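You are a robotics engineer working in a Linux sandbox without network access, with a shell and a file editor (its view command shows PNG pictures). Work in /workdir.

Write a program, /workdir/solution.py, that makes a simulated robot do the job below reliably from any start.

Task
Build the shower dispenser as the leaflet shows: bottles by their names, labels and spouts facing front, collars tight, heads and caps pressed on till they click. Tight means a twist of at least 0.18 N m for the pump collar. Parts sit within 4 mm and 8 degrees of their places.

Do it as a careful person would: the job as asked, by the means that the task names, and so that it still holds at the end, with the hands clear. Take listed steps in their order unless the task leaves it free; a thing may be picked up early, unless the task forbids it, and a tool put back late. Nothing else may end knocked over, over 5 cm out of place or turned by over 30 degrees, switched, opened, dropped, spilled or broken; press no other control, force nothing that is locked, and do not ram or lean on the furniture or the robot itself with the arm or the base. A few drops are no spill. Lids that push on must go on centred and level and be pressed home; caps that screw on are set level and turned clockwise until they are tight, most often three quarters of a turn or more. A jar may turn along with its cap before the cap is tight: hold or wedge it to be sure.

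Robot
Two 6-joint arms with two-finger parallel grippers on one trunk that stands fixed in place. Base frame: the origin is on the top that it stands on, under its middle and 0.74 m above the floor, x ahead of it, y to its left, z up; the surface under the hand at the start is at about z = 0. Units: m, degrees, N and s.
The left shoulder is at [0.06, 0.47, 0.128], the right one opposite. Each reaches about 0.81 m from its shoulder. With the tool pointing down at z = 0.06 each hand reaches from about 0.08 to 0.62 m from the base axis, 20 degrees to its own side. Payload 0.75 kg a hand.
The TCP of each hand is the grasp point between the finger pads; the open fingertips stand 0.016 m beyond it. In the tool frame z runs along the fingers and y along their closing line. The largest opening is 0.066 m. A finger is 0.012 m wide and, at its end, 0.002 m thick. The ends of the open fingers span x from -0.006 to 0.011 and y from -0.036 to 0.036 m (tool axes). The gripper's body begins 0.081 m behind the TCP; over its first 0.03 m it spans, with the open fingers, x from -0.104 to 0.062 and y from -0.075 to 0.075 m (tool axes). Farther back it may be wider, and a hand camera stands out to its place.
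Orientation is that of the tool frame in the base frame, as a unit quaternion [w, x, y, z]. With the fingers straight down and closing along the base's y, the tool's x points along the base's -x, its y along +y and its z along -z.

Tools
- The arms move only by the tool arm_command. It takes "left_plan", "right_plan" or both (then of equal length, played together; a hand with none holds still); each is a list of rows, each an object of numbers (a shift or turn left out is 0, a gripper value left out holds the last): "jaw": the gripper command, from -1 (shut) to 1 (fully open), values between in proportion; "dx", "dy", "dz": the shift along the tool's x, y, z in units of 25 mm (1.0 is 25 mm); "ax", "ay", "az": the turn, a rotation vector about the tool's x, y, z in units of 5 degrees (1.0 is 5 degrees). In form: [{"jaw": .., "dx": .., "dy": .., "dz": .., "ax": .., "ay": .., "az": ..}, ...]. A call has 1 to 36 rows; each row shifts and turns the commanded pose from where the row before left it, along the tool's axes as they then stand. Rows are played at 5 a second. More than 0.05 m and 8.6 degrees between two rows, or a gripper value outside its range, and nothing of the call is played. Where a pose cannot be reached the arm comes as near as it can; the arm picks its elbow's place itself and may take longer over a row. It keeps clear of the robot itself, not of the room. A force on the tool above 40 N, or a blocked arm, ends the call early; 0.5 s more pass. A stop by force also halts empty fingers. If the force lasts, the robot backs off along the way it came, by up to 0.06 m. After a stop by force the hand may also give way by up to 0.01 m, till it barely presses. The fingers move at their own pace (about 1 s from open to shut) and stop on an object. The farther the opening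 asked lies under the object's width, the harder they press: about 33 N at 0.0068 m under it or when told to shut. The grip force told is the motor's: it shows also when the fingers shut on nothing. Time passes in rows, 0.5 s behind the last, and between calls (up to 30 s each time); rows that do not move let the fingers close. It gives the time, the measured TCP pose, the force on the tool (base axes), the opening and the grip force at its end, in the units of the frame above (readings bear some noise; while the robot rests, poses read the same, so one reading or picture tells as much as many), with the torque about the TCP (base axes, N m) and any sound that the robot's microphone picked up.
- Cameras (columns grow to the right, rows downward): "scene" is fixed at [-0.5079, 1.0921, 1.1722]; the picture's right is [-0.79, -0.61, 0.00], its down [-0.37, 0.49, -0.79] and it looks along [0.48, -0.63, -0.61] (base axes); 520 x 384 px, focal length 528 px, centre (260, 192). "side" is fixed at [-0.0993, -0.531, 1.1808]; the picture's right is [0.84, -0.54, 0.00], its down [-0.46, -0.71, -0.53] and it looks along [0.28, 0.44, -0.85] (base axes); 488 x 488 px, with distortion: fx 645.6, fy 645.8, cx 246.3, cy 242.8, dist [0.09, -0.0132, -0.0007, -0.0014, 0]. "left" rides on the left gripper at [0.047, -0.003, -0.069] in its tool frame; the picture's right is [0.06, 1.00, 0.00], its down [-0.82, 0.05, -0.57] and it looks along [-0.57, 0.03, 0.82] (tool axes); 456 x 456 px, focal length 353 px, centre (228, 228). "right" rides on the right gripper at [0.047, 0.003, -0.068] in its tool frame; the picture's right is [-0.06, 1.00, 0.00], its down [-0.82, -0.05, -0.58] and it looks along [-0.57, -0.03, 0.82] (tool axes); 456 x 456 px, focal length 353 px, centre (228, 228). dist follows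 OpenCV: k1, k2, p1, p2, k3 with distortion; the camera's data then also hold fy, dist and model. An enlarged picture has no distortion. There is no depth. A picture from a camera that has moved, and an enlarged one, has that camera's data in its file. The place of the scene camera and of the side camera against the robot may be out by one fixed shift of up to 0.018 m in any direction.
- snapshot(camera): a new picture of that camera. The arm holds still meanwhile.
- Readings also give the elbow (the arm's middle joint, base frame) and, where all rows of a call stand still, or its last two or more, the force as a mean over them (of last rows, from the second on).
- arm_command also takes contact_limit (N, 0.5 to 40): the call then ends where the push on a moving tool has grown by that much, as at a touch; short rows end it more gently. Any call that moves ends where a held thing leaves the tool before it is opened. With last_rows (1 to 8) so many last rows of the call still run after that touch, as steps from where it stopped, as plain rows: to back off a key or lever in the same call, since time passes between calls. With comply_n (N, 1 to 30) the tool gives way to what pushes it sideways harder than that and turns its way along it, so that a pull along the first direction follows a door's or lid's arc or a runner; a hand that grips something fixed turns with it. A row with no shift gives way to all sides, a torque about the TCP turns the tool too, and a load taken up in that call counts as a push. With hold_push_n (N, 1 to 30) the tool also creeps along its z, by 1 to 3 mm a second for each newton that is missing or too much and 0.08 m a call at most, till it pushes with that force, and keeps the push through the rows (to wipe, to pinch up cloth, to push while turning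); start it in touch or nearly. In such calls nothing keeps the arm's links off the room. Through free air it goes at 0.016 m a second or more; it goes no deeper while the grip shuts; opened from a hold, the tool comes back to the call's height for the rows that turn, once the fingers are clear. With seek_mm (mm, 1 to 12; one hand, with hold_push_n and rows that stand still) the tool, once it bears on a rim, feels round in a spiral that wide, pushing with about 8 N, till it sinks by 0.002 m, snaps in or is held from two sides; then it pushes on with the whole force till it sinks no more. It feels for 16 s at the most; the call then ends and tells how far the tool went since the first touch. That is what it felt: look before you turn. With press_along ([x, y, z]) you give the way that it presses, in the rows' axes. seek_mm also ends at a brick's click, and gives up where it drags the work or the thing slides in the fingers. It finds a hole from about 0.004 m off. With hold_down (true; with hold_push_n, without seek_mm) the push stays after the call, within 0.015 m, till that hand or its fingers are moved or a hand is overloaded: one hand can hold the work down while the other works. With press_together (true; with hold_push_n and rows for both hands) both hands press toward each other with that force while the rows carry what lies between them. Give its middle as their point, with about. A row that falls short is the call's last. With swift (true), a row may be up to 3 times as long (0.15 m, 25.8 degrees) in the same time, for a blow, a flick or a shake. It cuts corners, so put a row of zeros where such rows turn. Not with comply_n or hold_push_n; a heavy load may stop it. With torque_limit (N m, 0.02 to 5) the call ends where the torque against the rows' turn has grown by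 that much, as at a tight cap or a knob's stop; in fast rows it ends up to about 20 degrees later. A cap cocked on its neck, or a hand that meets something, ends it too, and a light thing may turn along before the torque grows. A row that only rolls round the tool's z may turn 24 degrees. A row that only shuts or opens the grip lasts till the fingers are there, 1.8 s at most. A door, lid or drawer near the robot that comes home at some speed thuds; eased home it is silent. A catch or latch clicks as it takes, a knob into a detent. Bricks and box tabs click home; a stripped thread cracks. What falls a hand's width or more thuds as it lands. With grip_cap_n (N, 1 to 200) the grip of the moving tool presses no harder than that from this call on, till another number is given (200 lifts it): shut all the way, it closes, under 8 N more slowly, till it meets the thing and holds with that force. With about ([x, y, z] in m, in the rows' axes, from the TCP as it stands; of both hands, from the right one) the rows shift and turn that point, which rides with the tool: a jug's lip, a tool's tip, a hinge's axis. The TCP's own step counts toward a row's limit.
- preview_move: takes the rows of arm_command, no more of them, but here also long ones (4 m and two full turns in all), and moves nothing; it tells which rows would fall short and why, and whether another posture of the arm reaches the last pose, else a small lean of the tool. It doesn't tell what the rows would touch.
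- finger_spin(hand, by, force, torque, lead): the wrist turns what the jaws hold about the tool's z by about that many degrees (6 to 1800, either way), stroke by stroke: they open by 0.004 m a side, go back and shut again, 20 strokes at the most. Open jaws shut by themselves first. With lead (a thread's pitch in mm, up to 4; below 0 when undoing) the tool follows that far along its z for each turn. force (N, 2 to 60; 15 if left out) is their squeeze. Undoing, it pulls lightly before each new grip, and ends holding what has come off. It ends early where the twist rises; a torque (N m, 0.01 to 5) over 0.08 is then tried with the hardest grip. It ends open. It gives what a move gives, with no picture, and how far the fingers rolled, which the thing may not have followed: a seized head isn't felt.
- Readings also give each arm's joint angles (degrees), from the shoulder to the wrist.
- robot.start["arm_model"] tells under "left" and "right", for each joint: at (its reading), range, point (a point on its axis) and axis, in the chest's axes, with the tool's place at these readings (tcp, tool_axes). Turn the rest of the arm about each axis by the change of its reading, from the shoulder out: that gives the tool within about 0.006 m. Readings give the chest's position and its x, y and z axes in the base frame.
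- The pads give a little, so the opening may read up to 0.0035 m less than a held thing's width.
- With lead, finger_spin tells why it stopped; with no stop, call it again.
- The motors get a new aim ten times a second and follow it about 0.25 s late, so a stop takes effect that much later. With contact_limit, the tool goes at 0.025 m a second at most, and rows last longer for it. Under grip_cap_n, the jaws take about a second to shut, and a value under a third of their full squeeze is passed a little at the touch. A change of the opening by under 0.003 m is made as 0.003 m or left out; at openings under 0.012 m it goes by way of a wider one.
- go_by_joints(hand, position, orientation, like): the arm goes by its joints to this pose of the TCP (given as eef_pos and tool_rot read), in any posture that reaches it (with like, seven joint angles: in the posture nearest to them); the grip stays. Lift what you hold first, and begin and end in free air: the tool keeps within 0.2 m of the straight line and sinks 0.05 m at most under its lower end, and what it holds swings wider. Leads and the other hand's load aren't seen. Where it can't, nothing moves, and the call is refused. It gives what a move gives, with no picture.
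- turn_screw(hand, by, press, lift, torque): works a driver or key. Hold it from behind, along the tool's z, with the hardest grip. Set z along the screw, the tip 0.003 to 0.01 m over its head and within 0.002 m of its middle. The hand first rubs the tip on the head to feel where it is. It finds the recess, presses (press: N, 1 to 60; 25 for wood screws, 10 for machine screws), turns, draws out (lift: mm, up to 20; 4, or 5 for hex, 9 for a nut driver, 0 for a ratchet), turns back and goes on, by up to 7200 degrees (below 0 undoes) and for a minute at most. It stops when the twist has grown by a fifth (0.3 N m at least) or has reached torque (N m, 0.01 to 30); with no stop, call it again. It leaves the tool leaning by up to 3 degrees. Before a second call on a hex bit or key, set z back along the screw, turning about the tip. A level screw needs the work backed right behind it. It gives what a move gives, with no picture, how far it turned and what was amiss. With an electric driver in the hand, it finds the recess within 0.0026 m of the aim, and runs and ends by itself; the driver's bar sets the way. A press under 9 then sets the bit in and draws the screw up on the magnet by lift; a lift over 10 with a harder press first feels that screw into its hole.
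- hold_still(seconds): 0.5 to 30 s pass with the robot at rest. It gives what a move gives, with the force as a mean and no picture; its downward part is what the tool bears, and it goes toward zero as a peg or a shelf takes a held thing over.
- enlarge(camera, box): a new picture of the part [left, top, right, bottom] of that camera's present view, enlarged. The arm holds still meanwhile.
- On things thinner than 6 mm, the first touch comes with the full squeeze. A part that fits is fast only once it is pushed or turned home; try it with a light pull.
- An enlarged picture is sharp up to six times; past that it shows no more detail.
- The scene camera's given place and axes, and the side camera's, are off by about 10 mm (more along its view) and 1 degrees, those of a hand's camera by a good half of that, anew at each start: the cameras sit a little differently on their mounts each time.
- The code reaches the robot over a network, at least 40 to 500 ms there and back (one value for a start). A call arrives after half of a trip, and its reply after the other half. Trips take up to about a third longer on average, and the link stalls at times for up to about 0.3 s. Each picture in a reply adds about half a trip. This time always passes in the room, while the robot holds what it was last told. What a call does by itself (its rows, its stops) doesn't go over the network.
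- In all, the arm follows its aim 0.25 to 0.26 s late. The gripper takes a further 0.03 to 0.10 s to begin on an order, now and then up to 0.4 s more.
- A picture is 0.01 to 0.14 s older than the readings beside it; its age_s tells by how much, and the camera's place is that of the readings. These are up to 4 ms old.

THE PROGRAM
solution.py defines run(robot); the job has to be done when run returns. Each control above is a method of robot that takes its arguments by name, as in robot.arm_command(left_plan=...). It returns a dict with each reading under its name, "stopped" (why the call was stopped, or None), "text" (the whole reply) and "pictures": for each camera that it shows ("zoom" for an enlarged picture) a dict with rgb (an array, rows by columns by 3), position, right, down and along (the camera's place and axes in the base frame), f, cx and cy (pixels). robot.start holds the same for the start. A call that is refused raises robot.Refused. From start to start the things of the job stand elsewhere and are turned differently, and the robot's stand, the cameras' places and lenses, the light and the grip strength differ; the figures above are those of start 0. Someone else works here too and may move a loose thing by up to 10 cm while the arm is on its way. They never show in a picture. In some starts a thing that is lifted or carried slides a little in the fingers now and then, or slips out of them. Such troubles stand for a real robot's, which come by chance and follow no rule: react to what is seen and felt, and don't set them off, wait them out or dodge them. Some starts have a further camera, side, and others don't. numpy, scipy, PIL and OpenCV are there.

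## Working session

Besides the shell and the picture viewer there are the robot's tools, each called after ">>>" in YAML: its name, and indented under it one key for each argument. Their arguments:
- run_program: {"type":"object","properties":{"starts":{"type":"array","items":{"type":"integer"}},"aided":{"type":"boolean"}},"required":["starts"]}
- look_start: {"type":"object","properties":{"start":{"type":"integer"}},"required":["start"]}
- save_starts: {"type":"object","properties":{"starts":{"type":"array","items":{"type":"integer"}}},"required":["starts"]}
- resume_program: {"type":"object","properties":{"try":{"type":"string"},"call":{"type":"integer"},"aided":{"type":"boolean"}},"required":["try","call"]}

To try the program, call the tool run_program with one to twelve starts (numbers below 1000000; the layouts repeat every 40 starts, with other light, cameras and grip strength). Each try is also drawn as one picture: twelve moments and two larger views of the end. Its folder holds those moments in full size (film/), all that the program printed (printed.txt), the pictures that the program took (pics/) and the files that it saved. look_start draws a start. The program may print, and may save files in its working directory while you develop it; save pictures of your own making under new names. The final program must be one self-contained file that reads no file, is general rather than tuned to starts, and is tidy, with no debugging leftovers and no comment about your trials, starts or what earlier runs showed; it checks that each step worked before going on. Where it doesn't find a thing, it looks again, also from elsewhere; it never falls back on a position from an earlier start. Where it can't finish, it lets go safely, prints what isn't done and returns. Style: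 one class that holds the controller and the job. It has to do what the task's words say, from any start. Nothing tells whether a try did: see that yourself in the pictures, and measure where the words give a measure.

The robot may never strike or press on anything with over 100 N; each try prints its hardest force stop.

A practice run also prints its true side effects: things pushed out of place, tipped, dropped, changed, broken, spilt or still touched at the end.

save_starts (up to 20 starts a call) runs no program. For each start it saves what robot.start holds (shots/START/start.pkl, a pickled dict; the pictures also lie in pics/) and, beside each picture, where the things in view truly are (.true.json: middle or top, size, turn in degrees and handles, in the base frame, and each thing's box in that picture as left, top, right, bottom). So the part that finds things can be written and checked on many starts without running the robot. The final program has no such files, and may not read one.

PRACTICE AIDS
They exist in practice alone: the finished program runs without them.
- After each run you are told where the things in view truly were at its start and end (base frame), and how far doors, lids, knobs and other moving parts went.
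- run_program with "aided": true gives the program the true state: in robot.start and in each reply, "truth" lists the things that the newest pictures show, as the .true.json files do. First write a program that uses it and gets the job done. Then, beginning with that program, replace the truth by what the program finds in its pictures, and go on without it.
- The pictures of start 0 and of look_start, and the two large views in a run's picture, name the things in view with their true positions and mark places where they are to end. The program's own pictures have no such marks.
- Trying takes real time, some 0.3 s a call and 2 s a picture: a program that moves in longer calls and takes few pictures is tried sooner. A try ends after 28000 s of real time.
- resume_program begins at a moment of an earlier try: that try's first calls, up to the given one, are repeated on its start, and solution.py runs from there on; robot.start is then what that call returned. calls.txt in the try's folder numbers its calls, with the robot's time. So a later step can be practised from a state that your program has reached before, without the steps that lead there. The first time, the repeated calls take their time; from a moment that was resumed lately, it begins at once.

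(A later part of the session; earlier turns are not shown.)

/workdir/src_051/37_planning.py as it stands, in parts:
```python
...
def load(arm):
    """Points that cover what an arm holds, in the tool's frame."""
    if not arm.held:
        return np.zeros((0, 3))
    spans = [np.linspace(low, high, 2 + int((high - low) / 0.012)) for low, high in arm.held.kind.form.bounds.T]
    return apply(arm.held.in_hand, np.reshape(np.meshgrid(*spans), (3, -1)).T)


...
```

>>> run_program:
  starts: [140,141,142,143,144,145,146,147,148,149]

```text
start 140: the program ran to its end; ended at 2180 s after 1294 calls; force stops 0; side effects: none; picture: runs/054_start140/film.png
truly, at the start (base frame, m): lock bar middle [0.236, 0.233, 0.004], turned -98.0 degrees; drip grid middle [0.071, 0.207, 0.007], turned -74.0 degrees; shampoo dispenser bottle middle [0.452, 0.127, 0.056], turned -99.0 degrees; soap pump middle [0.425, -0.193, 0.074], turned -71.0 degrees; conditioner dispenser bottle middle [0.326, 0.213, 0.056], turned -60.0 degrees; soap pump middle [0.441, -0.241, 0.074], turned -71.0 degrees; shower gel dispenser bottle middle [0.435, -0.022, 0.056], turned 35.0 degrees; soap pump middle [0.458, -0.288, 0.074], turned -71.0 degrees; pump collar middle [0.3, -0.241, 0.008], turned -178.0 degrees; pump head middle [0.158, -0.222, 0.009], turned -82.0 degrees; pump collar middle [0.285, -0.321, 0.008], turned -79.0 degrees; pump head middle [0.089, -0.302, 0.009], turned 3.0 degrees; pump collar middle [0.419, -0.415, 0.008], turned -116.0 degrees; pump head middle [0.198, -0.434, 0.009], turned 154.0 degrees; lock cap middle [0.167, -0.011, 0.008], turned -67.0 degrees; lock cap middle [0.189, -0.138, 0.008], turned -117.0 degrees
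truly, at the end (base frame, m): lock bar middle [0.3, -0.05, 0.115], turned -91.0 degrees; drip grid middle [0.245, -0.05, 0.029], turned -90.0 degrees; shampoo dispenser bottle middle [0.3, 0.022, 0.078], turned -92.0 degrees; conditioner dispenser bottle middle [0.3, -0.05, 0.078], turned -92.0 degrees; shower gel dispenser bottle middle [0.3, -0.122, 0.078], turned -92.0 degrees; pump collar middle [0.3, 0.022, 0.131], turned -156.0 degrees; pump head middle [0.286, 0.022, 0.162], turned -90.0 degrees; pump collar middle [0.3, -0.05, 0.131], turned -146.0 degrees; pump head middle [0.285, -0.05, 0.162], turned -90.0 degrees; pump collar middle [0.3, -0.122, 0.131], turned -170.0 degrees; pump head middle [0.285, -0.123, 0.162], turned -90.0 degrees; lock cap middle [0.3, 0.063, 0.127], turned 7.0 degrees; lock cap middle [0.3, -0.163, 0.127], turned 17.0 degrees; pump stand middle [0.441, -0.241, 0.054], turned -71.0 degrees; glass cleaner trigger middle [0.635, 0.553, 0.225], turned to -0.0 degrees (shut 0.0, open 20.0); glass cleaner middle [0.65, 0.52, 0.135], turned -65.0 degrees
truly, parts that move: glass cleaner trigger turns from 0 (shut) to 20 (open) degrees: -0 at the start, -0 to -0 on the way, -0 at the end
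The dispenser is built.

start 141: the program ran to its end; ended at 1943 s after 1161 calls; force stops 0; side effects: none; picture: runs/054_start141/film.png
truly, at the start (base frame, m): lock bar middle [0.298, 0.22, 0.004], turned -91.0 degrees; drip grid middle [0.124, 0.261, 0.007], turned -36.0 degrees; shampoo dispenser bottle middle [0.392, 0.23, 0.056], turned -130.0 degrees; soap pump middle [0.395, -0.277, 0.074], turned -70.0 degrees; conditioner dispenser bottle middle [0.484, 0.318, 0.056], turned -73.0 degrees; soap pump middle [0.412, -0.324, 0.074], turned -70.0 degrees; shower gel dispenser bottle middle [0.437, 0.005, 0.056], turned -54.0 degrees; soap pump middle [0.429, -0.371, 0.074], turned -70.0 degrees; pump collar middle [0.421, -0.114, 0.008], turned -56.0 degrees; pump head middle [0.096, -0.14, 0.009], turned -97.0 degrees; pump collar middle [0.287, -0.274, 0.008], turned -60.0 degrees; pump head middle [0.141, -0.292, 0.009], turned -52.0 degrees; pump collar middle [0.301, -0.401, 0.008], turned -60.0 degrees; pump head middle [0.207, -0.44, 0.009], turned -51.0 degrees; lock cap middle [0.138, -0.035, 0.008], turned -90.0 degrees; lock cap middle [0.134, -0.082, 0.008], turned -96.0 degrees
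truly, at the end (base frame, m): lock bar middle [0.3, -0.051, 0.115], turned -90.0 degrees; drip grid middle [0.244, -0.051, 0.029], turned -90.0 degrees; shampoo dispenser bottle middle [0.301, 0.022, 0.078], turned -91.0 degrees; soap pump middle [0.3, 0.022, 0.1], turned -28.0 degrees; conditioner dispenser bottle middle [0.3, -0.05, 0.078], turned -89.0 degrees; soap pump middle [0.3, -0.05, 0.1], turned -24.0 degrees; shower gel dispenser bottle middle [0.3, -0.122, 0.078], turned -92.0 degrees; soap pump middle [0.3, -0.122, 0.1], turned -107.0 degrees; pump collar middle [0.301, 0.022, 0.131], turned -19.0 degrees; pump head middle [0.286, 0.022, 0.162], turned -90.0 degrees; pump collar middle [0.3, -0.05, 0.131], turned -134.0 degrees; pump head middle [0.285, -0.049, 0.162], turned -90.0 degrees; pump collar middle [0.3, -0.122, 0.131], turned -67.0 degrees; pump head middle [0.286, -0.122, 0.162], turned -89.0 degrees; lock cap middle [0.3, 0.063, 0.127], turned -2.0 degrees; lock cap middle [0.3, -0.163, 0.127], turned -127.0 degrees
The dispenser is built.

start 142: the program ran to its end; ended at 2332 s after 1228 calls; force stops 0; side effects: none; picture: runs/054_start142/film.png
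truly, at the start (base frame, m): lock bar middle [0.301, 0.319, 0.004], turned -96.0 degrees; drip grid middle [0.111, 0.261, 0.007], turned 123.0 degrees; shampoo dispenser bottle middle [0.383, 0.287, 0.056], turned -83.0 degrees; soap pump middle [0.454, -0.249, 0.074], turned -76.0 degrees; conditioner dispenser bottle middle [0.456, 0.349, 0.056], turned -84.0 degrees; soap pump middle [0.466, -0.297, 0.074], turned -76.0 degrees; shower gel dispenser bottle middle [0.387, 0.14, 0.056], turned -80.0 degrees; soap pump middle [0.478, -0.346, 0.074], turned -76.0 degrees; pump collar middle [0.409, -0.084, 0.008], turned -93.0 degrees; pump head middle [0.322, -0.173, 0.009], turned -83.0 degrees; pump collar middle [0.323, -0.241, 0.008], turned -71.0 degrees; pump head middle [0.21, -0.283, 0.009], turned 120.0 degrees; pump collar middle [0.365, -0.329, 0.008], turned -71.0 degrees; pump head middle [0.256, -0.386, 0.009], turned -99.0 degrees; lock cap middle [0.187, -0.012, 0.008], turned -117.0 degrees; lock cap middle [0.079, -0.052, 0.008], turned 61.0 degrees
truly, at the end (base frame, m): lock bar middle [0.3, 0.0, 0.115], turned 90.0 degrees; drip grid middle [0.244, 0.0, 0.029], turned 90.0 degrees; shampoo dispenser bottle middle [0.3, 0.072, 0.078], turned -92.0 degrees; soap pump middle [0.3, 0.072, 0.1], turned -53.0 degrees; conditioner dispenser bottle middle [0.3, 0.0, 0.078], turned -89.0 degrees; soap pump middle [0.301, 0.0, 0.1], turned -26.0 degrees; shower gel dispenser bottle middle [0.301, -0.072, 0.078], turned -90.0 degrees; soap pump middle [0.301, -0.072, 0.1], turned -30.0 degrees; pump collar middle [0.3, 0.072, 0.131], turned 170.0 degrees; pump head middle [0.286, 0.072, 0.162], turned -90.0 degrees; pump collar middle [0.3,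 0.0, 0.131], turned -42.0 degrees; pump head middle [0.286, 0.0, 0.162], turned -90.0 degrees; pump collar middle [0.301, -0.072, 0.131], turned -139.0 degrees; pump head middle [0.286, -0.072, 0.162], turned -90.0 degrees; lock cap middle [0.3, 0.113, 0.127], turned -117.0 degrees; lock cap middle [0.3, -0.113, 0.127], turned 105.0 degrees
The dispenser is built.

start 143: the program ran to its end; ended at 2447 s after 1258 calls; force stops 0; side effects: none; picture: runs/054_start143/film.png
truly, at the start (base frame, m): lock bar middle [0.475, 0.378, 0.004], turned 92.0 degrees; drip grid middle [0.068, 0.235, 0.007], turned -121.0 degrees; shampoo dispenser bottle middle [0.283, 0.369, 0.056], turned -94.0 degrees; soap pump middle [0.413, -0.061, 0.074], turned -80.0 degrees; conditioner dispenser bottle middle [0.354, 0.605, 0.056], turned 159.0 degrees; soap pump middle [0.422, -0.11, 0.074], turned -80.0 degrees; shower gel dispenser bottle middle [0.382, 0.255, 0.056], turned -91.0 degrees; soap pump middle [0.43, -0.159, 0.074], turned -80.0 degrees; pump collar middle [0.409, 0.042, 0.008], turned -78.0 degrees; pump head middle [0.133, -0.03, 0.009], turned -95.0 degrees; pump collar middle [0.321, -0.11, 0.008], turned -103.0 degrees; pump head middle [0.206, -0.115, 0.009], turned -61.0 degrees; pump collar middle [0.321, -0.172, 0.008], turned -75.0 degrees; pump head middle [0.109, -0.152, 0.009], turned -93.0 degrees; lock cap middle [0.155, 0.216, 0.008], turned -94.0 degrees; lock cap middle [0.131, 0.059, 0.008], turned 88.0 degrees
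truly, at the end (base frame, m): lock bar middle [0.3, 0.15, 0.115], turned -90.0 degrees; drip grid middle [0.244, 0.15, 0.029], turned -90.0 degrees; shampoo dispenser bottle middle [0.3, 0.221, 0.078], turned -92.0 degrees; soap pump middle [0.301, 0.221, 0.1], turned -159.0 degrees; conditioner dispenser bottle middle [0.3, 0.15, 0.078], turned -92.0 degrees; soap pump middle [0.301, 0.15, 0.1], turned -48.0 degrees; shower gel dispenser bottle middle [0.3, 0.077, 0.078], turned -92.0 degrees; soap pump middle [0.3, 0.078, 0.1], turned -121.0 degrees; pump collar middle [0.3, 0.221, 0.131], turned -56.0 degrees; pump head middle [0.286, 0.221, 0.162], turned -90.0 degrees; pump collar middle [0.3, 0.15, 0.131], turned -128.0 degrees; pump head middle [0.286, 0.15, 0.162], turned -90.0 degrees; pump collar middle [0.3, 0.077, 0.131], turned 52.0 degrees; pump head middle [0.286, 0.078, 0.162], turned -91.0 degrees; lock cap middle [0.3, 0.263, 0.127], turned -33.0 degrees; lock cap middle [0.3, 0.037, 0.127], turned -142.0 degrees
The dispenser is built.

start 144: the program ran to its end; ended at 2614 s after 1546 calls; force stops 0; side effects: none; picture: runs/054_start144/film.png
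truly, at the start (base frame, m): lock bar middle [0.222, 0.376, 0.004], turned -91.0 degrees; drip grid middle [-0.012, 0.314, 0.007], turned 166.0 degrees; shampoo dispenser bottle middle [0.343, 0.373, 0.056], turned 90.0 degrees; soap pump middle [0.427, -0.13, 0.074], turned -102.0 degrees; conditioner dispenser bottle middle [0.312, 0.483, 0.056], turned -110.0 degrees; soap pump middle [0.417, -0.179, 0.074], turned -102.0 degrees; shower gel dispenser bottle middle [0.35, 0.177, 0.056], turned -180.0 degrees; soap pump middle [0.407, -0.228, 0.074], turned -102.0 degrees; pump collar middle [0.378, 0.0, 0.008], turned -108.0 degrees; pump head middle [0.234, -0.095, 0.009], turned -103.0 degrees; pump collar middle [0.307, -0.122, 0.008], turned -120.0 degrees; pump head middle [0.218, -0.165, 0.009], turned -62.0 degrees; pump collar middle [0.307, -0.259, 0.008], turned -61.0 degrees; pump head middle [0.195, -0.232, 0.009], turned -8.0 degrees; lock cap middle [0.103, 0.095, 0.008], turned -107.0 degrees; lock cap middle [0.132, -0.108, 0.008], turned -173.0 degrees
truly, at the end (base frame, m): lock bar middle [0.25, 0.101, 0.115], turned -90.0 degrees; drip grid middle [0.194, 0.1, 0.029], turned -90.0 degrees; shampoo dispenser bottle middle [0.251, 0.172, 0.078], turned -90.0 degrees; soap pump middle [0.25, 0.172, 0.1], turned -70.0 degrees; conditioner dispenser bottle middle [0.25, 0.1, 0.078], turned -92.0 degrees; shower gel dispenser bottle middle [0.25, 0.028, 0.078], turned -92.0 degrees; pump collar middle [0.251, 0.172, 0.131], turned -142.0 degrees; pump head middle [0.236, 0.172, 0.162], turned -91.0 degrees; pump collar middle [0.25, 0.1, 0.131], turned -11.0 degrees; pump head middle [0.235, 0.1, 0.162], turned -91.0 degrees; pump collar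 middle [0.25, 0.028, 0.131], turned -24.0 degrees; pump head middle [0.235, 0.028, 0.162], turned -90.0 degrees; lock cap middle [0.25, 0.213, 0.127], turned -78.0 degrees; lock cap middle [0.25, -0.013, 0.127], turned 111.0 degrees; pump stand middle [0.417, -0.179, 0.054], turned -102.0 degrees; dispenser base middle [0.23, 0.1, 0.065], turned -90.0 degrees
Trying again: the shampoo bottle slipped out of the fingers
The dispenser is built.

start 145: the program ran to its end; ended at 2251 s after 1219 calls; force stops 0; side effects: none; picture: runs/054_start145/film.png
truly, at the start (base frame, m): lock bar middle [0.105, 0.214, 0.004], turned 114.0 degrees; drip grid middle [0.306, 0.252, 0.007], turned 71.0 degrees; shampoo dispenser bottle middle [0.422, 0.207, 0.056], turned 67.0 degrees; soap pump middle [0.46, -0.274, 0.074], turned -116.0 degrees; conditioner dispenser bottle middle [0.366, 0.395, 0.056], turned -77.0 degrees; soap pump middle [0.438, -0.319, 0.074], turned -116.0 degrees; shower gel dispenser bottle middle [0.412, -0.018, 0.056], turned -125.0 degrees; soap pump middle [0.416, -0.364, 0.074], turned -116.0 degrees; pump collar middle [0.383, -0.131, 0.008], turned -72.0 degrees; pump head middle [0.147, -0.14, 0.009], turned -74.0 degrees; pump collar middle [0.306, -0.288, 0.008], turned -116.0 degrees; pump head middle [0.104, -0.205, 0.009], turned -59.0 degrees; pump collar middle [0.293, -0.359, 0.008], turned -95.0 degrees; pump head middle [0.208, -0.423, 0.009], turned 29.0 degrees; lock cap middle [0.187, -0.046, 0.008], turned -153.0 degrees; lock cap middle [0.126, -0.077, 0.008], turned -77.0 degrees
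truly, at the end (base frame, m): lock bar middle [0.299, -0.05, 0.115], turned 90.0 degrees; drip grid middle [0.245, -0.05, 0.029], turned 90.0 degrees; shampoo dispenser bottle middle [0.3, 0.022, 0.078], turned -92.0 degrees; soap pump middle [0.3, 0.022, 0.1], turned -77.0 degrees; conditioner dispenser bottle middle [0.299, -0.049, 0.078], turned -90.0 degrees; soap pump middle [0.3, -0.049, 0.1], turned -81.0 degrees; shower gel dispenser bottle middle [0.3, -0.122, 0.078], turned -92.0 degrees; soap pump middle [0.3, -0.122, 0.1], turned -151.0 degrees; pump collar middle [0.3, 0.022, 0.131], turned 56.0 degrees; pump head middle [0.286, 0.022, 0.162], turned -90.0 degrees; pump collar middle [0.299, -0.049, 0.131], turned -150.0 degrees; pump head middle [0.285, -0.049, 0.162], turned -90.0 degrees; pump collar middle [0.3, -0.122, 0.131], turned -116.0 degrees; pump head middle [0.285, -0.122, 0.162], turned -90.0 degrees; lock cap middle [0.3, 0.063, 0.127], turned -113.0 degrees; lock cap middle [0.3, -0.163, 0.127], turned 178.0 degrees
The dispenser is built.

start 146: the program ran to its end; ended at 2102 s after 1237 calls; force stops 0; side effects: none; picture: runs/054_start146/film.png
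truly, at the start (base frame, m): lock bar middle [0.206, 0.282, 0.004], turned 117.0 degrees; drip grid middle [0.549, 0.278, 0.007], turned 3.0 degrees; shampoo dispenser bottle middle [0.422, 0.167, 0.056], turned -64.0 degrees; soap pump middle [0.425, -0.131, 0.074], turned -111.0 degrees; conditioner dispenser bottle middle [0.419, 0.387, 0.056], turned 56.0 degrees; soap pump middle [0.407, -0.178, 0.074], turned -111.0 degrees; shower gel dispenser bottle middle [0.439, 0.075, 0.056], turned -106.0 degrees; soap pump middle [0.389, -0.225, 0.074], turned -111.0 degrees; pump collar middle [0.278, -0.201, 0.008], turned -107.0 degrees; pump head middle [0.051, -0.154, 0.009], turned -91.0 degrees; pump collar middle [0.249, -0.273, 0.008], turned -46.0 degrees; pump head middle [0.138, -0.251, 0.009], turned 113.0 degrees; pump collar middle [0.338, -0.32, 0.008], turned -120.0 degrees; pump head middle [0.147, -0.321, 0.009], turned -114.0 degrees; lock cap middle [0.112, 0.039, 0.008], turned -80.0 degrees; lock cap middle [0.139, -0.134, 0.008], turned -78.0 degrees
truly, at the end (base frame, m): lock bar middle [0.249, 0.0, 0.115], turned 90.0 degrees; drip grid middle [0.194, 0.0, 0.029], turned -90.0 degrees; shampoo dispenser bottle middle [0.249, 0.072, 0.078], turned -90.0 degrees; soap pump middle [0.25, 0.072, 0.1], turned -118.0 degrees; conditioner dispenser bottle middle [0.25, 0.0, 0.078], turned -92.0 degrees; soap pump middle [0.25, 0.001, 0.1], turned -78.0 degrees; shower gel dispenser bottle middle [0.25, -0.072, 0.078], turned -92.0 degrees; soap pump middle [0.25, -0.072, 0.1], turned -33.0 degrees; pump collar middle [0.249, 0.072, 0.131], turned -65.0 degrees; pump head middle [0.235, 0.072, 0.162], turned -90.0 degrees; pump collar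 middle [0.25, 0.0, 0.131], turned -99.0 degrees; pump head middle [0.235, 0.001, 0.162], turned -91.0 degrees; pump collar middle [0.25, -0.072, 0.131], turned 37.0 degrees; pump head middle [0.235, -0.072, 0.162], turned -90.0 degrees; lock cap middle [0.25, 0.113, 0.127], turned 86.0 degrees; lock cap middle [0.25, -0.113, 0.127], turned -169.0 degrees
Trying again: the lock bar slipped out of the fingers
The dispenser is built.

start 147: the program ran to its end; ended at 2051 s after 1199 calls; force stops 0; side effects: none; picture: runs/054_start147/film.png
truly, at the start (base frame, m): lock bar middle [0.269, 0.375, 0.004], turned -96.0 degrees; drip grid middle [-0.003, 0.165, 0.007], turned -79.0 degrees; shampoo dispenser bottle middle [0.456, 0.36, 0.056], turned 71.0 degrees; soap pump middle [0.458, -0.166, 0.074], turned -92.0 degrees; conditioner dispenser bottle middle [0.352, 0.48, 0.056], turned 139.0 degrees; soap pump middle [0.456, -0.216, 0.074], turned -92.0 degrees; shower gel dispenser bottle middle [0.474, 0.175, 0.056], turned 117.0 degrees; soap pump middle [0.455, -0.266, 0.074], turned -92.0 degrees; pump collar middle [0.403, -0.092, 0.008], turned -116.0 degrees; pump head middle [0.115, -0.079, 0.009], turned -130.0 degrees; pump collar middle [0.286, -0.151, 0.008], turned 47.0 degrees; pump head middle [0.089, -0.151, 0.009], turned -92.0 degrees; pump collar middle [0.265, -0.347, 0.008], turned 5.0 degrees; pump head middle [0.193, -0.31, 0.009], turned -85.0 degrees; lock cap middle [0.314, 0.223, 0.008], turned -32.0 degrees; lock cap middle [0.146, 0.031, 0.008], turned -116.0 degrees
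truly, at the end (base frame, m): lock bar middle [0.3, 0.05, 0.115], turned 90.0 degrees; drip grid middle [0.244, 0.05, 0.029], turned -90.0 degrees; shampoo dispenser bottle middle [0.301, 0.121, 0.078], turned -90.0 degrees; soap pump middle [0.3, 0.121, 0.1], turned -52.0 degrees; conditioner dispenser bottle middle [0.3, 0.049, 0.078], turned -92.0 degrees; soap pump middle [0.3, 0.05, 0.1], turned -65.0 degrees; shower gel dispenser bottle middle [0.3, -0.022, 0.078], turned -91.0 degrees; soap pump middle [0.301, -0.021, 0.1], turned -47.0 degrees; pump collar middle [0.301, 0.121, 0.131], turned -109.0 degrees; pump head middle [0.286, 0.121, 0.162], turned -90.0 degrees; pump collar middle [0.3, 0.049, 0.131], turned 96.0 degrees; pump head middle [0.286, 0.05, 0.162], turned -90.0 degrees; pump collar middle [0.3, -0.022, 0.131], turned -123.0 degrees; pump head middle [0.286, -0.022, 0.162], turned -90.0 degrees; lock cap middle [0.3, 0.163, 0.127], turned -107.0 degrees; lock cap middle [0.3, -0.063, 0.127], turned 79.0 degrees
Trying again: the lock bar slipped out of the fingers
The dispenser is built.

start 148: the program ran to its end; ended at 1130 s after 649 calls; force stops 0; side effects: shower pump2 is still touched; picture: runs/054_start148/film.png
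truly, at the start (base frame, m): lock bar middle [0.079, 0.216, 0.004], turned 74.0 degrees; drip grid middle [0.357, 0.242, 0.007], turned 163.0 degrees; shampoo dispenser bottle middle [0.331, 0.349, 0.056], turned -90.0 degrees; soap pump middle [0.442, -0.063, 0.074], turned -85.0 degrees; conditioner dispenser bottle middle [0.509, 0.339, 0.056], turned -65.0 degrees; soap pump middle [0.446, -0.113, 0.074], turned -85.0 degrees; shower gel dispenser bottle middle [0.478, 0.085, 0.056], turned -93.0 degrees; soap pump middle [0.45, -0.163, 0.074], turned -85.0 degrees; pump collar middle [0.328, -0.144, 0.008], turned -85.0 degrees; pump head middle [0.161, -0.042, 0.009], turned -103.0 degrees; pump collar middle [0.363, -0.245, 0.008], turned -98.0 degrees; pump head middle [0.143, -0.174, 0.009], turned -66.0 degrees; pump collar middle [0.28, -0.293, 0.008], turned -83.0 degrees; pump head middle [0.279, -0.191, 0.009], turned -95.0 degrees; lock cap middle [0.195, 0.158, 0.008], turned -101.0 degrees; lock cap middle [0.173, 0.033, 0.008], turned -122.0 degrees
truly, at the end (base frame, m): lock bar middle [0.301, 0.051, 0.115], turned 90.0 degrees; drip grid middle [0.244, 0.051, 0.029], turned 90.0 degrees; shampoo dispenser bottle middle [0.301, 0.121, 0.078], turned -90.0 degrees; soap pump middle [0.302, 0.123, 0.1], turned -89.0 degrees; conditioner dispenser bottle middle [0.299, 0.049, 0.078], turned -90.0 degrees; soap pump middle [0.45, -0.109, 0.227], turned -92.0 degrees; shower gel dispenser bottle middle [0.299, -0.023, 0.078], turned -90.0 degrees; soap pump middle [0.45, -0.163, 0.074], turned -85.0 degrees; pump collar middle [0.328, -0.144, 0.008], turned -85.0 degrees; pump head middle [0.161, -0.042, 0.009], turned -103.0 degrees; pump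 collar middle [0.363, -0.245, 0.008], turned -98.0 degrees; pump head middle [0.143, -0.174, 0.009], turned -66.0 degrees; pump collar middle [0.28, -0.293, 0.008], turned -83.0 degrees; pump head middle [0.279, -0.191, 0.009], turned -95.0 degrees; lock cap middle [0.3, 0.163, 0.127], turned 8.0 degrees; lock cap middle [0.3, -0.063, 0.127], turned 120.0 degrees
Trying again: the pump does not go into its seat
Trying again: something is in the way of the pump
Trying again: the pump cannot be set down as it is held
Trying again: the pump cannot be set down as it is held
Giving up: the pump cannot be set down as it is held
Trying again: the pump cannot be set down as it is held
Trying again: the pump cannot be set down as it is held
Trying again: the pump cannot be set down as it is held
Trying again: the pump cannot be set down as it is held
Giving up: the pump cannot be set down as it is held
Not fitted: pump, pump, pump collar, pump collar, pump collar, pump head, pump head, pump head

start 149: the program ran to its end; ended at 2674 s after 1300 calls; force stops 0; side effects: none; picture: runs/054_start149/film.png
truly, at the start (base frame, m): lock bar middle [0.305, 0.366, 0.004], turned -88.0 degrees; drip grid middle [0.2, 0.319, 0.007], turned -81.0 degrees; shampoo dispenser bottle middle [0.405, 0.265, 0.056], turned -83.0 degrees; soap pump middle [0.412, -0.282, 0.074], turned -60.0 degrees; conditioner dispenser bottle middle [0.387, 0.382, 0.056], turned -66.0 degrees; soap pump middle [0.436, -0.326, 0.074], turned -60.0 degrees; shower gel dispenser bottle middle [0.404, 0.189, 0.056], turned -112.0 degrees; soap pump middle [0.461, -0.369, 0.074], turned -60.0 degrees; pump collar middle [0.353, -0.182, 0.008], turned -123.0 degrees; pump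 head middle [0.09, -0.079, 0.009], turned -72.0 degrees; pump collar middle [0.293, -0.257, 0.008], turned 82.0 degrees; pump head middle [0.177, -0.283, 0.009], turned -78.0 degrees; pump collar middle [0.28, -0.377, 0.008], turned -96.0 degrees; pump head middle [0.12, -0.228, 0.009], turned -92.0 degrees; lock cap middle [0.123, 0.006, 0.008], turned 38.0 degrees; lock cap middle [0.184, -0.029, 0.008], turned 98.0 degrees
truly, at the end (base frame, m): lock bar middle [0.301, 0.001, 0.115], turned 90.0 degrees; drip grid middle [0.245, 0.001, 0.029], turned -90.0 degrees; shampoo dispenser bottle middle [0.3, 0.072, 0.078], turned -92.0 degrees; conditioner dispenser bottle middle [0.3, 0.0, 0.078], turned -92.0 degrees; shower gel dispenser bottle middle [0.3, -0.072, 0.078], turned -92.0 degrees; soap pump middle [0.3, -0.071, 0.1], turned -134.0 degrees; pump collar middle [0.3, 0.072, 0.131], turned -65.0 degrees; pump head middle [0.285, 0.072, 0.162], turned -90.0 degrees; pump collar middle [0.3, 0.0, 0.131], turned 175.0 degrees; pump head middle [0.285, -0.071, 0.162], turned -91.0 degrees; pump collar middle [0.3, -0.072, 0.131], turned -52.0 degrees; pump head middle [0.285, 0.001, 0.162], turned -91.0 degrees; lock cap middle [0.3, -0.113, 0.127], turned -36.0 degrees; lock cap middle [0.3, 0.113, 0.127], turned -130.0 degrees; pump stand middle [0.436, -0.326, 0.054], turned -60.0 degrees; glass cleaner trigger middle [0.635, 0.603, 0.225], turned to -0.0 degrees (shut 0.0, open 20.0)
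truly, parts that move: glass cleaner trigger turns from 0 (shut) to 20 (open) degrees: -0 at the start, -0 to -0 on the way, -0 at the end
The dispenser is built.
```

```bash
cd /workdir && ls runs/054_start148/pics | grep png | tail -45 | tr '\n' ' '; cat dev/pv.py; grep -n "^PUMP = " -B2 -A8 src/22_parts.py; grep -n "^def in_fingers" -A45 src/32_search.py
```

```text
373_left.png 379_left.png 383_left.png 411_right.png 413_right.png 419_right.png 424_right.png 428_right.png 442_right.png 447_right.png 451_right.png 474_right.png 476_right.png 481_right.png 487_right.png 490_right.png 493_right.png 523_right.png 528_right.png 534_right.png 537_right.png 545_right.png 550_right.png 554_right.png 566_right.png 575_right.png 586_right.png 590_right.png 604_right.png 617_right.png 633_right.png 636_right.png 639_right.png 651_right.png 664_right.png 676_right.png 680_right.png 687_right.png 689_right.png 692_right.png 694_right.png 696_right.png 698_right.png 700_right.png 702_right.png """pv.py RUN_S cols n ... : raw pictures by number"""
from rig import *
ims=[]
for n in sys.argv[3:]:
    im=cv2.resize(cv2.imread(glob.glob(rundir(sys.argv[1])+'/pics/%03d_*.png'%int(n))[0]),(420,420)); cv2.putText(im,n,(4,14),0,.5,(0,0,255),1); ims.append(im)
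sheet(ims,int(sys.argv[2]))
30-            rods=[rod((0, 0, 0), (0, 0, 0.014), 0.00886, 4), rod((0, 0, 0.014), (0, 0, 0.016), 0.0069)])
31-FLANGE = 0.097
32:PUMP = shape([ring(0, 0, 0.099, 0.0115, 36, -1), ring(0, 0, 0.116, 0.0056, 10),
33-              ring(0, 0, 0.117, 0.003, 8), ring(0, 0, 0.126, 0.003, 10)],
34-             rods=[rod((0, 0, 0), (0, 0, 0.069), 0.002, 12), rod((0, 0, 0.069), (0, 0, FLANGE), 0.007, 10),
35-                   rod((0, 0, FLANGE), (0, 0, 0.099), 0.0115), rod((0, 0, 0.099), (0, 0, 0.116), 0.0056, 6, -1),
36-                   rod((0, 0, 0.117), (0, 0, 0.126), 0.003, 5)])
37-COLLAR = shape([ring(0, 0, 0.016, 0.015, 24), ring(0, 0, 0.016, 0.0067, 24)],
38-               rods=[rod((0, 0, 0), (0, 0, 0.016), 0.016)])
39-COLLAR_TOP = shape(rods=[rod((0, 0, 0.013), (0, 0, 0.016), 0.016)])
40-SPOUT = box(-0.0394, -0.01, -0.0033, 0.0033, 0.0119, 0.0165)
154:def in_fingers(view, kind, tool, in_hand, others=()):
155-    """Fit a held part, which may have slid down between the pads or swung about them; a head may
156-    also have rolled. Of poses that fit about equally well, the one that has moved least is taken."""
157-    def swung(angles, drops=(0,)):
158-        return [at(z=-drop) @ tool @ at(*PADS) @ turn(1, angle) @ at(*-PADS) @ in_hand
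159-                for angle in angles for drop in drops]
160-
161-    def fitted(start, swing):
162-        spread = (0.001, 0.0007, 0.001, 0.3, swing, 1)
163-        return best_fit(view, kind.form, [], start, spread, others, inverse(start) @ tool @ at(*PADS))
164-
165-    def merit(found):
166-        shift, swing = departure(kind, tool @ in_hand, found.pose)
167-        return found.quality - (found is not unmoved) * min(0.12 + 5 * shift + 0.003 * swing, 0.2)
168-
169-    best = unmoved = fitted(tool @ in_hand, 0.7)
170-    drops = np.arange(0, min(kind.form.bounds[1, 2] - kind.tip, 0.03), 0.012)
171-    rolled = [tool @ in_hand @ turn(2, yaw) for yaw in range(-30, 31, 3) if kind is PUMP_HEAD]
172-    for poses in (rolled + swung(range(-24, 25, 4), drops), swung(range(-96, 97, 6), drops)):
173-        starts = slide(view, kind.form, poses, tool[:3, [0, 2]].T, 0.009, others)[:6]
174-        best = max([best] + [fitted(start, 3) for start in starts + swung((-12, -5, 5, 12))], key=merit)
175-        if best.quality > 0.55:
176-            break
177-    return best
178-
179-
180-def plainly_at(found, pose):
181-    return found.quality > 0.58 and apart(found.pose, pose) < 0.003
182-
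183-
184-def perched(views, kind, pose, others):
185-    """Fit a small part that is on its seat, or has stuck there at any height and tilt."""
186-    def fitted(start):
187-        return fit(views, kind.form, start, (0.004,) * 3 + (8,) * 3, (10, 7, 5, 4, 3, 3), others)
188-
189-    upright = max((fitted(pose @ turn(2, yaw)) for yaw in range(-kind.play, kind.play + 1, 5)),
190-                  key=lambda found: found.quality)
191-    middle = at(z=kind.form.bounds[1, 2] / 2)
192-    poses = [at(z=rise) @ pose @ middle @ turn(2, toward) @ turn(1, lean) @ turn(2, -toward) @ inverse(middle)
193-             for rise in np.arange(-0.008, kind.entry - kind.rest, 0.006)
194-             for lean in range(12, 61, 12) for toward in range(0, 360, 30)]
195-    askew = [fitted(start) for view in views if upright.quality < 0.75
196-             for start in slide(view, kind.form, poses, np.eye(3)[:2], 0.012, others)[:10]]
197-    return max([upright] + askew, key=lambda found: found.quality + 0.05 * (found is upright))
198-
199-
```

```bash
cd /workdir/dev && python3 pv.py 054_148 4 523 528 534 537 545 550 554 566 575 586 590 604
```

```text
(no output)
```

View /workdir/view/a.png

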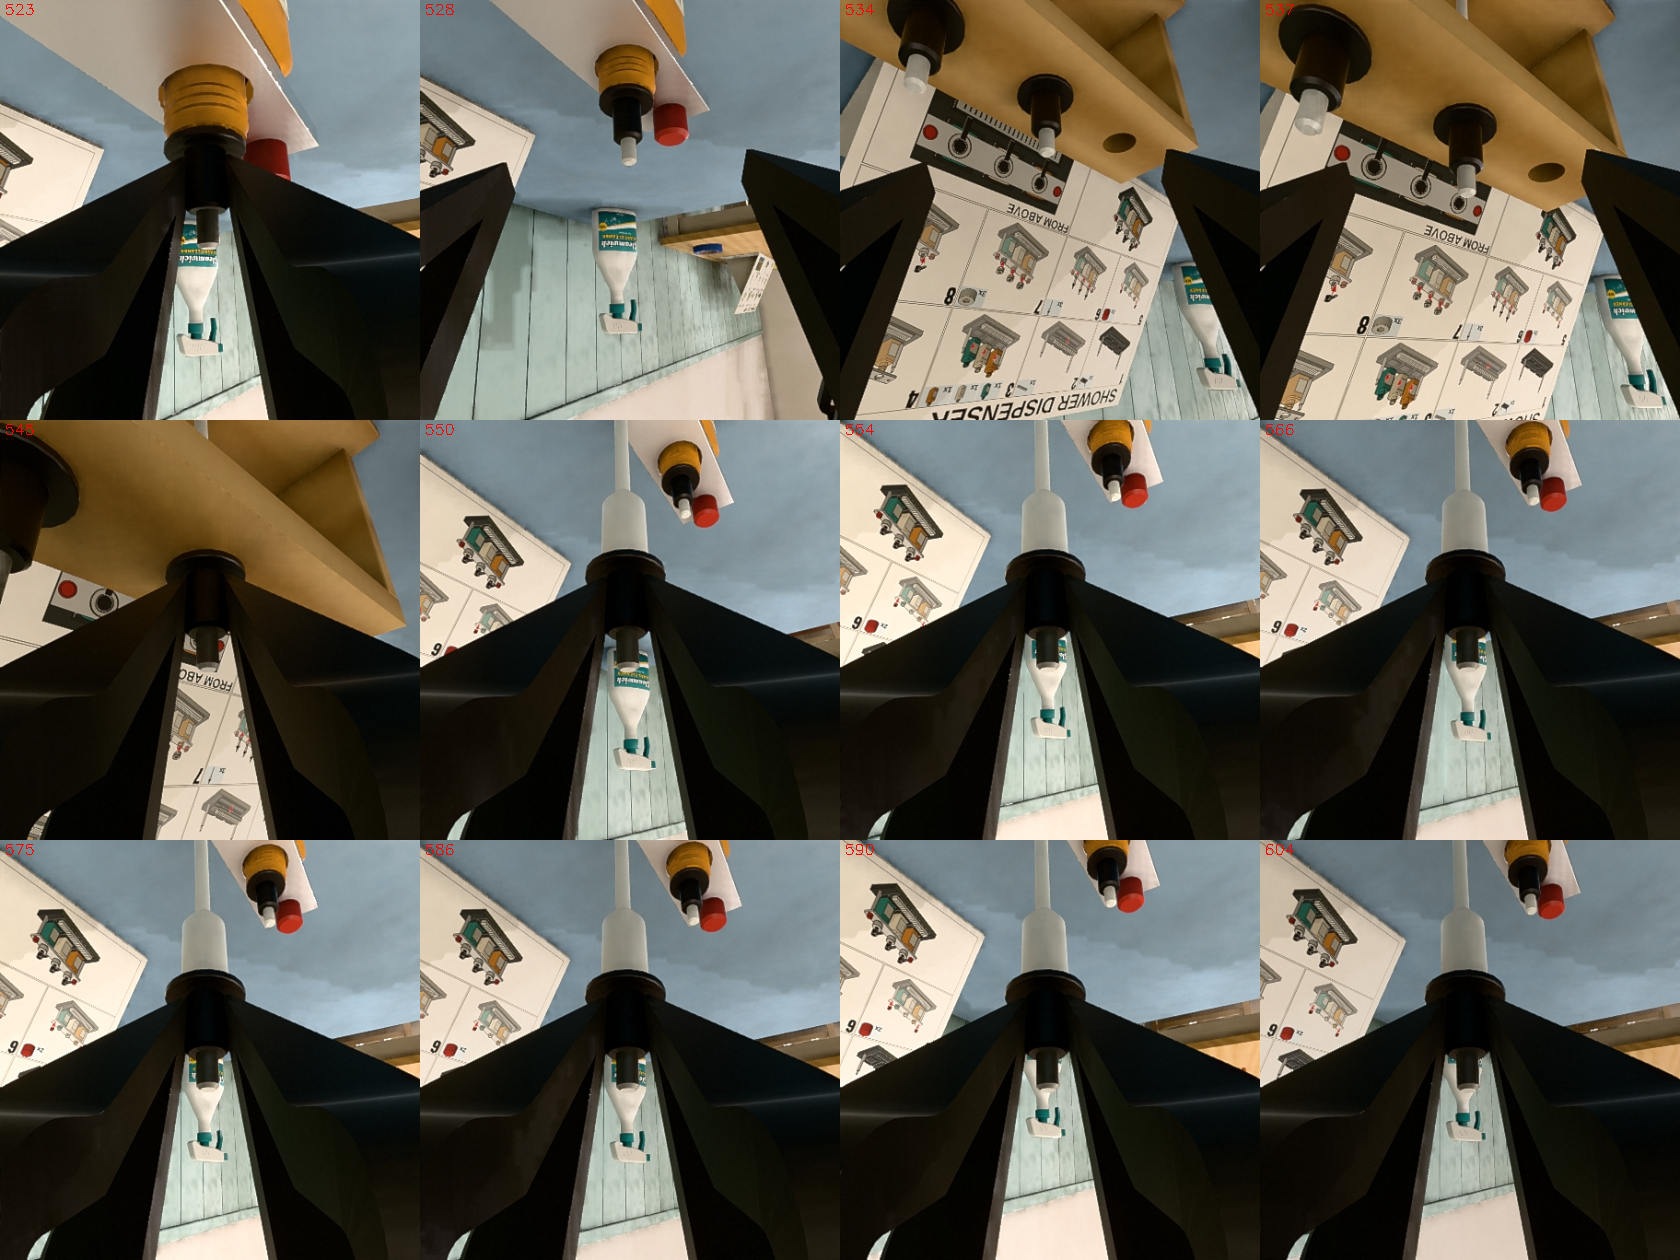

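```bash
cd /workdir && printf "import sys; sys.path.insert(0,'/workdir/dev')\nfrom rig import run\n" > solution.py; cat dev/t2.py; cd dev; python3 pv.py 054_148 4 617 633 636 639 651 664 676 680 687 689 692 702
```

```text
"""t2.py RUN name a b : held part, estimate against truth"""
from rig import *
run=rundir(sys.argv[1]); j=load(run+'/end.ck'); D=pickle.load(open(run+'/shots.pkl','rb'))
for d in D:
    if int(sys.argv[3])<=d['n']<=int(sys.argv[4]):
        T=[t for t in d['truth'] if sys.argv[2] in t['name']]; k=TRUE[T[0]['name']]
        m=[r for f,r in d.get('marks',[]) if np.allclose(f.bounds,k.form.bounds,atol=.0012)]
        if m:
            v=fat(j,d); P=v.pose@m[-1]; c=apply(P,k.form.bounds.mean(0)); t=min(T,key=lambda t:norm(c-t['centre']))
            print(d['n'],'true',t['centre'],t['yaw'],'tilt',t['tilt'],'| est-true',((c-t['centre'])*1e3).round(1),'yaw %.1f'%(bearing(P[:,0])-90),'axis',(P[:2,2]*57.3).round(1))
```

>>> run_program:
  starts: [148]
  aided: true

```text
start 148: the program ran to its end; ended at 2232 s after 1177 calls; force stops 0; side effects: none; picture: runs/055_start148/film.png
truly, at the start (base frame, m): lock bar middle [0.079, 0.216, 0.004], turned 74.0 degrees; drip grid middle [0.357, 0.242, 0.007], turned 163.0 degrees; shampoo dispenser bottle middle [0.331, 0.349, 0.056], turned -90.0 degrees; soap pump middle [0.442, -0.063, 0.074], turned -85.0 degrees; conditioner dispenser bottle middle [0.509, 0.339, 0.056], turned -65.0 degrees; soap pump middle [0.446, -0.113, 0.074], turned -85.0 degrees; shower gel dispenser bottle middle [0.478, 0.085, 0.056], turned -93.0 degrees; soap pump middle [0.45, -0.163, 0.074], turned -85.0 degrees; pump collar middle [0.328, -0.144, 0.008], turned -85.0 degrees; pump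 head middle [0.161, -0.042, 0.009], turned -103.0 degrees; pump collar middle [0.363, -0.245, 0.008], turned -98.0 degrees; pump head middle [0.143, -0.174, 0.009], turned -66.0 degrees; pump collar middle [0.28, -0.293, 0.008], turned -83.0 degrees; pump head middle [0.279, -0.191, 0.009], turned -95.0 degrees; lock cap middle [0.195, 0.158, 0.008], turned -101.0 degrees; lock cap middle [0.173, 0.033, 0.008], turned -122.0 degrees
truly, at the end (base frame, m): lock bar middle [0.3, 0.05, 0.115], turned 90.0 degrees; drip grid middle [0.244, 0.05, 0.029], turned 90.0 degrees; shampoo dispenser bottle middle [0.3, 0.122, 0.078], turned -92.0 degrees; soap pump middle [0.301, 0.121, 0.1], turned -89.0 degrees; conditioner dispenser bottle middle [0.3, 0.05, 0.078], turned -91.0 degrees; soap pump middle [0.301, 0.05, 0.1], turned -78.0 degrees; shower gel dispenser bottle middle [0.3, -0.022, 0.078], turned -92.0 degrees; soap pump middle [0.3, -0.021, 0.1], turned -68.0 degrees; pump collar middle [0.3, 0.122, 0.131], turned -107.0 degrees; pump head middle [0.286, 0.122, 0.162], turned -91.0 degrees; pump collar middle [0.3, 0.05, 0.131], turned -35.0 degrees; pump head middle [0.285, -0.021, 0.162], turned -90.0 degrees; pump collar middle [0.3, -0.022, 0.131], turned -24.0 degrees; pump head middle [0.286, 0.05, 0.162], turned -90.0 degrees; lock cap middle [0.3, 0.163, 0.127], turned 7.0 degrees; lock cap middle [0.3, -0.063, 0.127], turned 89.0 degrees
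DONE
16 seen, worst 1.4 mm 2 deg; OK
```

```bash
cd /workdir && grep -n snapshot runs/054_start148/calls.txt | tail -26 | cut -d: -f2 | tr '\n' ';'; echo; cat runs/054_start148/pics/554_right.json; echo; python3 - <<'E'
import json,glob
for n in (481,487,490,493,523,545,550,554,566,575,586,590,604,617,633,636,639,651,664,676,680,687,689,692,702):
    d=json.load(open(f'/workdir/runs/054_start148/pics/{n}_right.json')); print(n,[round(x,4) for x in d['position']],[round(x,3) for x in d['along']])
E
grep -n "INSTALL pump 0.00" -A22 runs/055_start148/log.txt | cut -c1-150 | head -24
```

```text
487 857.4 s snapshot;489 860.3 s snapshot;497 874.1 s snapshot;502 884.2 s snapshot;506 890.1 s snapshot;517 909.3 s snapshot;526 924.7 s snapshot;537 942.4 s snapshot;541 948.3 s snapshot;554 972.0 s snapshot;567 995.7 s snapshot;582 1021.2 s snapshot;585 1025.4 s snapshot;588 1030.2 s snapshot;600 1052.0 s snapshot;612 1073.7 s snapshot;624 1095.2 s snapshot;628 1099.8 s snapshot;635 1113.1 s snapshot;637 1115.5 s snapshot;639 1117.9 s snapshot;641 1120.3 s snapshot;643 1122.7 s snapshot;645 1125.2 s snapshot;647 1127.5 s snapshot;649 1129.9 s snapshot;
{"position": [0.2603, -0.0257, 0.2952], "right": [-0.8123, 0.5787, 0.0732], "down": [0.2652, 0.2547, 0.9299], "along": [0.5195, 0.7748, -0.3603], "f": 353.2, "cx": 228.0, "cy": 228.0, "age_s": 0.031}
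481 [0.3999, -0.1393, 0.1508] [0.472, 0.839, -0.271]
487 [0.2516, 0.0437, 0.3031] [0.544, 0.796, -0.266]
490 [0.2529, -0.0233, 0.2937] [0.539, 0.795, -0.279]
493 [0.2566, 0.0488, 0.2868] [0.55, 0.781, -0.295]
523 [0.2573, 0.0485, 0.178] [0.55, 0.78, -0.298]
545 [0.3908, -0.1719, 0.1651] [0.639, 0.629, -0.443]
550 [0.2579, -0.0184, 0.3037] [0.507, 0.736, -0.449]
554 [0.2603, -0.0257, 0.2952] [0.519, 0.775, -0.36]
566 [0.2596, -0.0255, 0.2941] [0.518, 0.773, -0.366]
575 [0.2584, -0.0262, 0.2948] [0.511, 0.776, -0.368]
586 [0.2599, -0.0246, 0.2947] [0.516, 0.772, -0.371]
590 [0.2578, -0.0286, 0.2912] [0.52, 0.8, -0.3]
604 [0.2575, -0.0303, 0.2895] [0.519, 0.798, -0.308]
617 [0.2542, -0.0282, 0.2886] [0.524, 0.794, -0.309]
633 [0.2565, -0.03, 0.2947] [0.524, 0.795, -0.305]
636 [0.2318, -0.0536, 0.2901] [0.524, 0.792, -0.314]
639 [0.2568, -0.0294, 0.2922] [0.524, 0.796, -0.302]
651 [0.2564, -0.0301, 0.29] [0.518, 0.796, -0.311]
664 [0.2547, -0.0321, 0.2894] [0.518, 0.795, -0.314]
676 [0.2583, -0.0289, 0.2963] [0.528, 0.797, -0.295]
680 [0.3854, -0.1786, 0.282] [0.664, 0.68, -0.31]
687 [0.3886, -0.1751, 0.3005] [0.669, 0.663, -0.336]
689 [0.3885, -0.1754, 0.3053] [0.668, 0.664, -0.336]
692 [0.3887, -0.1752, 0.3058] [0.668, 0.664, -0.335]
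702 [0.3894, -0.1745, 0.3065] [0.669, 0.664, -0.334]
113:#479 INSTALL pump 0.00 t851
114-#481  plan right 315 30 1.86 [41 17 92  7 43 -8] 
115-#485    still_there examine [-1.8 -1.3  1.3  0.  -0.   0. ] q0.82 n74 c1.07
116-#487    still_there examine [ 0.1 -0.3  0.1  0.1 -0.1  0. ] q0.78 n75 c1.03
117-#494    take refit [-0.8 -0.1 -0.3  0.  -0.1 -0. ] q0.62 n49 
118-#499    grip [-0.6 -0.2  2.3 -0.   3.6  0.1] q0.65 w0.0105 SLID
119-#500    sight_dispenser fit [ 1.4  0.6  0.1 -0.1  0.1  0.3] q0.79 n200 
120-#503    grip [-0.3  0.   0.3 -0.1 -0.1  0.6] q0.70 w0.0105 
121-#530    lower [ -0.2  -0.3 102.1] -> [-0.5 -0.4 -0.8 -0.1  0.1 -0.1] 
122-#531    seated pump [-0.1 -0.1 -0.   0.   0.1 -0.1] q0.69 n49 
123-#536    sight_dispenser fit [-0.9 -0.6 -0.3  0.2  0.1 -0.6] q0.80 n326 
124-#536    sits refit [ 0.7  0.5  1.   0.4 -0.4 -0. ] q0.86 n73 
125-#536 INSTALL pump -0.07 t948
126-#538  plan right 300 10 0.98 [38 23 78  0 70  8] 
127-#542    still_there examine [-1.6 -0.7  0.7 -0.   0.  -0. ] q0.92 n73 c1.17
128-#544    still_there examine [-0.1 -0.1  0.5  0.  -0.  -0. ] q0.88 n73 c1.13
129-#549    take refit [-0.2  0.2 -0.1 -0.1 -0.1 -0. ] q0.90 n42 
130-#554    grip [-0.   0.1  0.4  0.1  0.  -0.2] q0.78 w0.0107 
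131-#555    sight_dispenser fit [-0.1  0.1  0.   0.   0.1 -0.2] q0.76 n506 
132-#558    grip [ 0.   0.2 -0.2 -0.   0.2  0. ] q0.84 w0.0107 
133-#585    lower [  0.4  -0.  102.7] -> [-0.1 -0.2  0.3 -0.1  0.  -0.1] 
134-#586    seated pump [ 0.1 -0.3 -0.1 -0.1  0.1 -0.1] q0.86 n42 
135-#591    sight_dispenser fit [-0.2  0.1 -0.3  0.   0.2  0. ] q0.77 n602 
```

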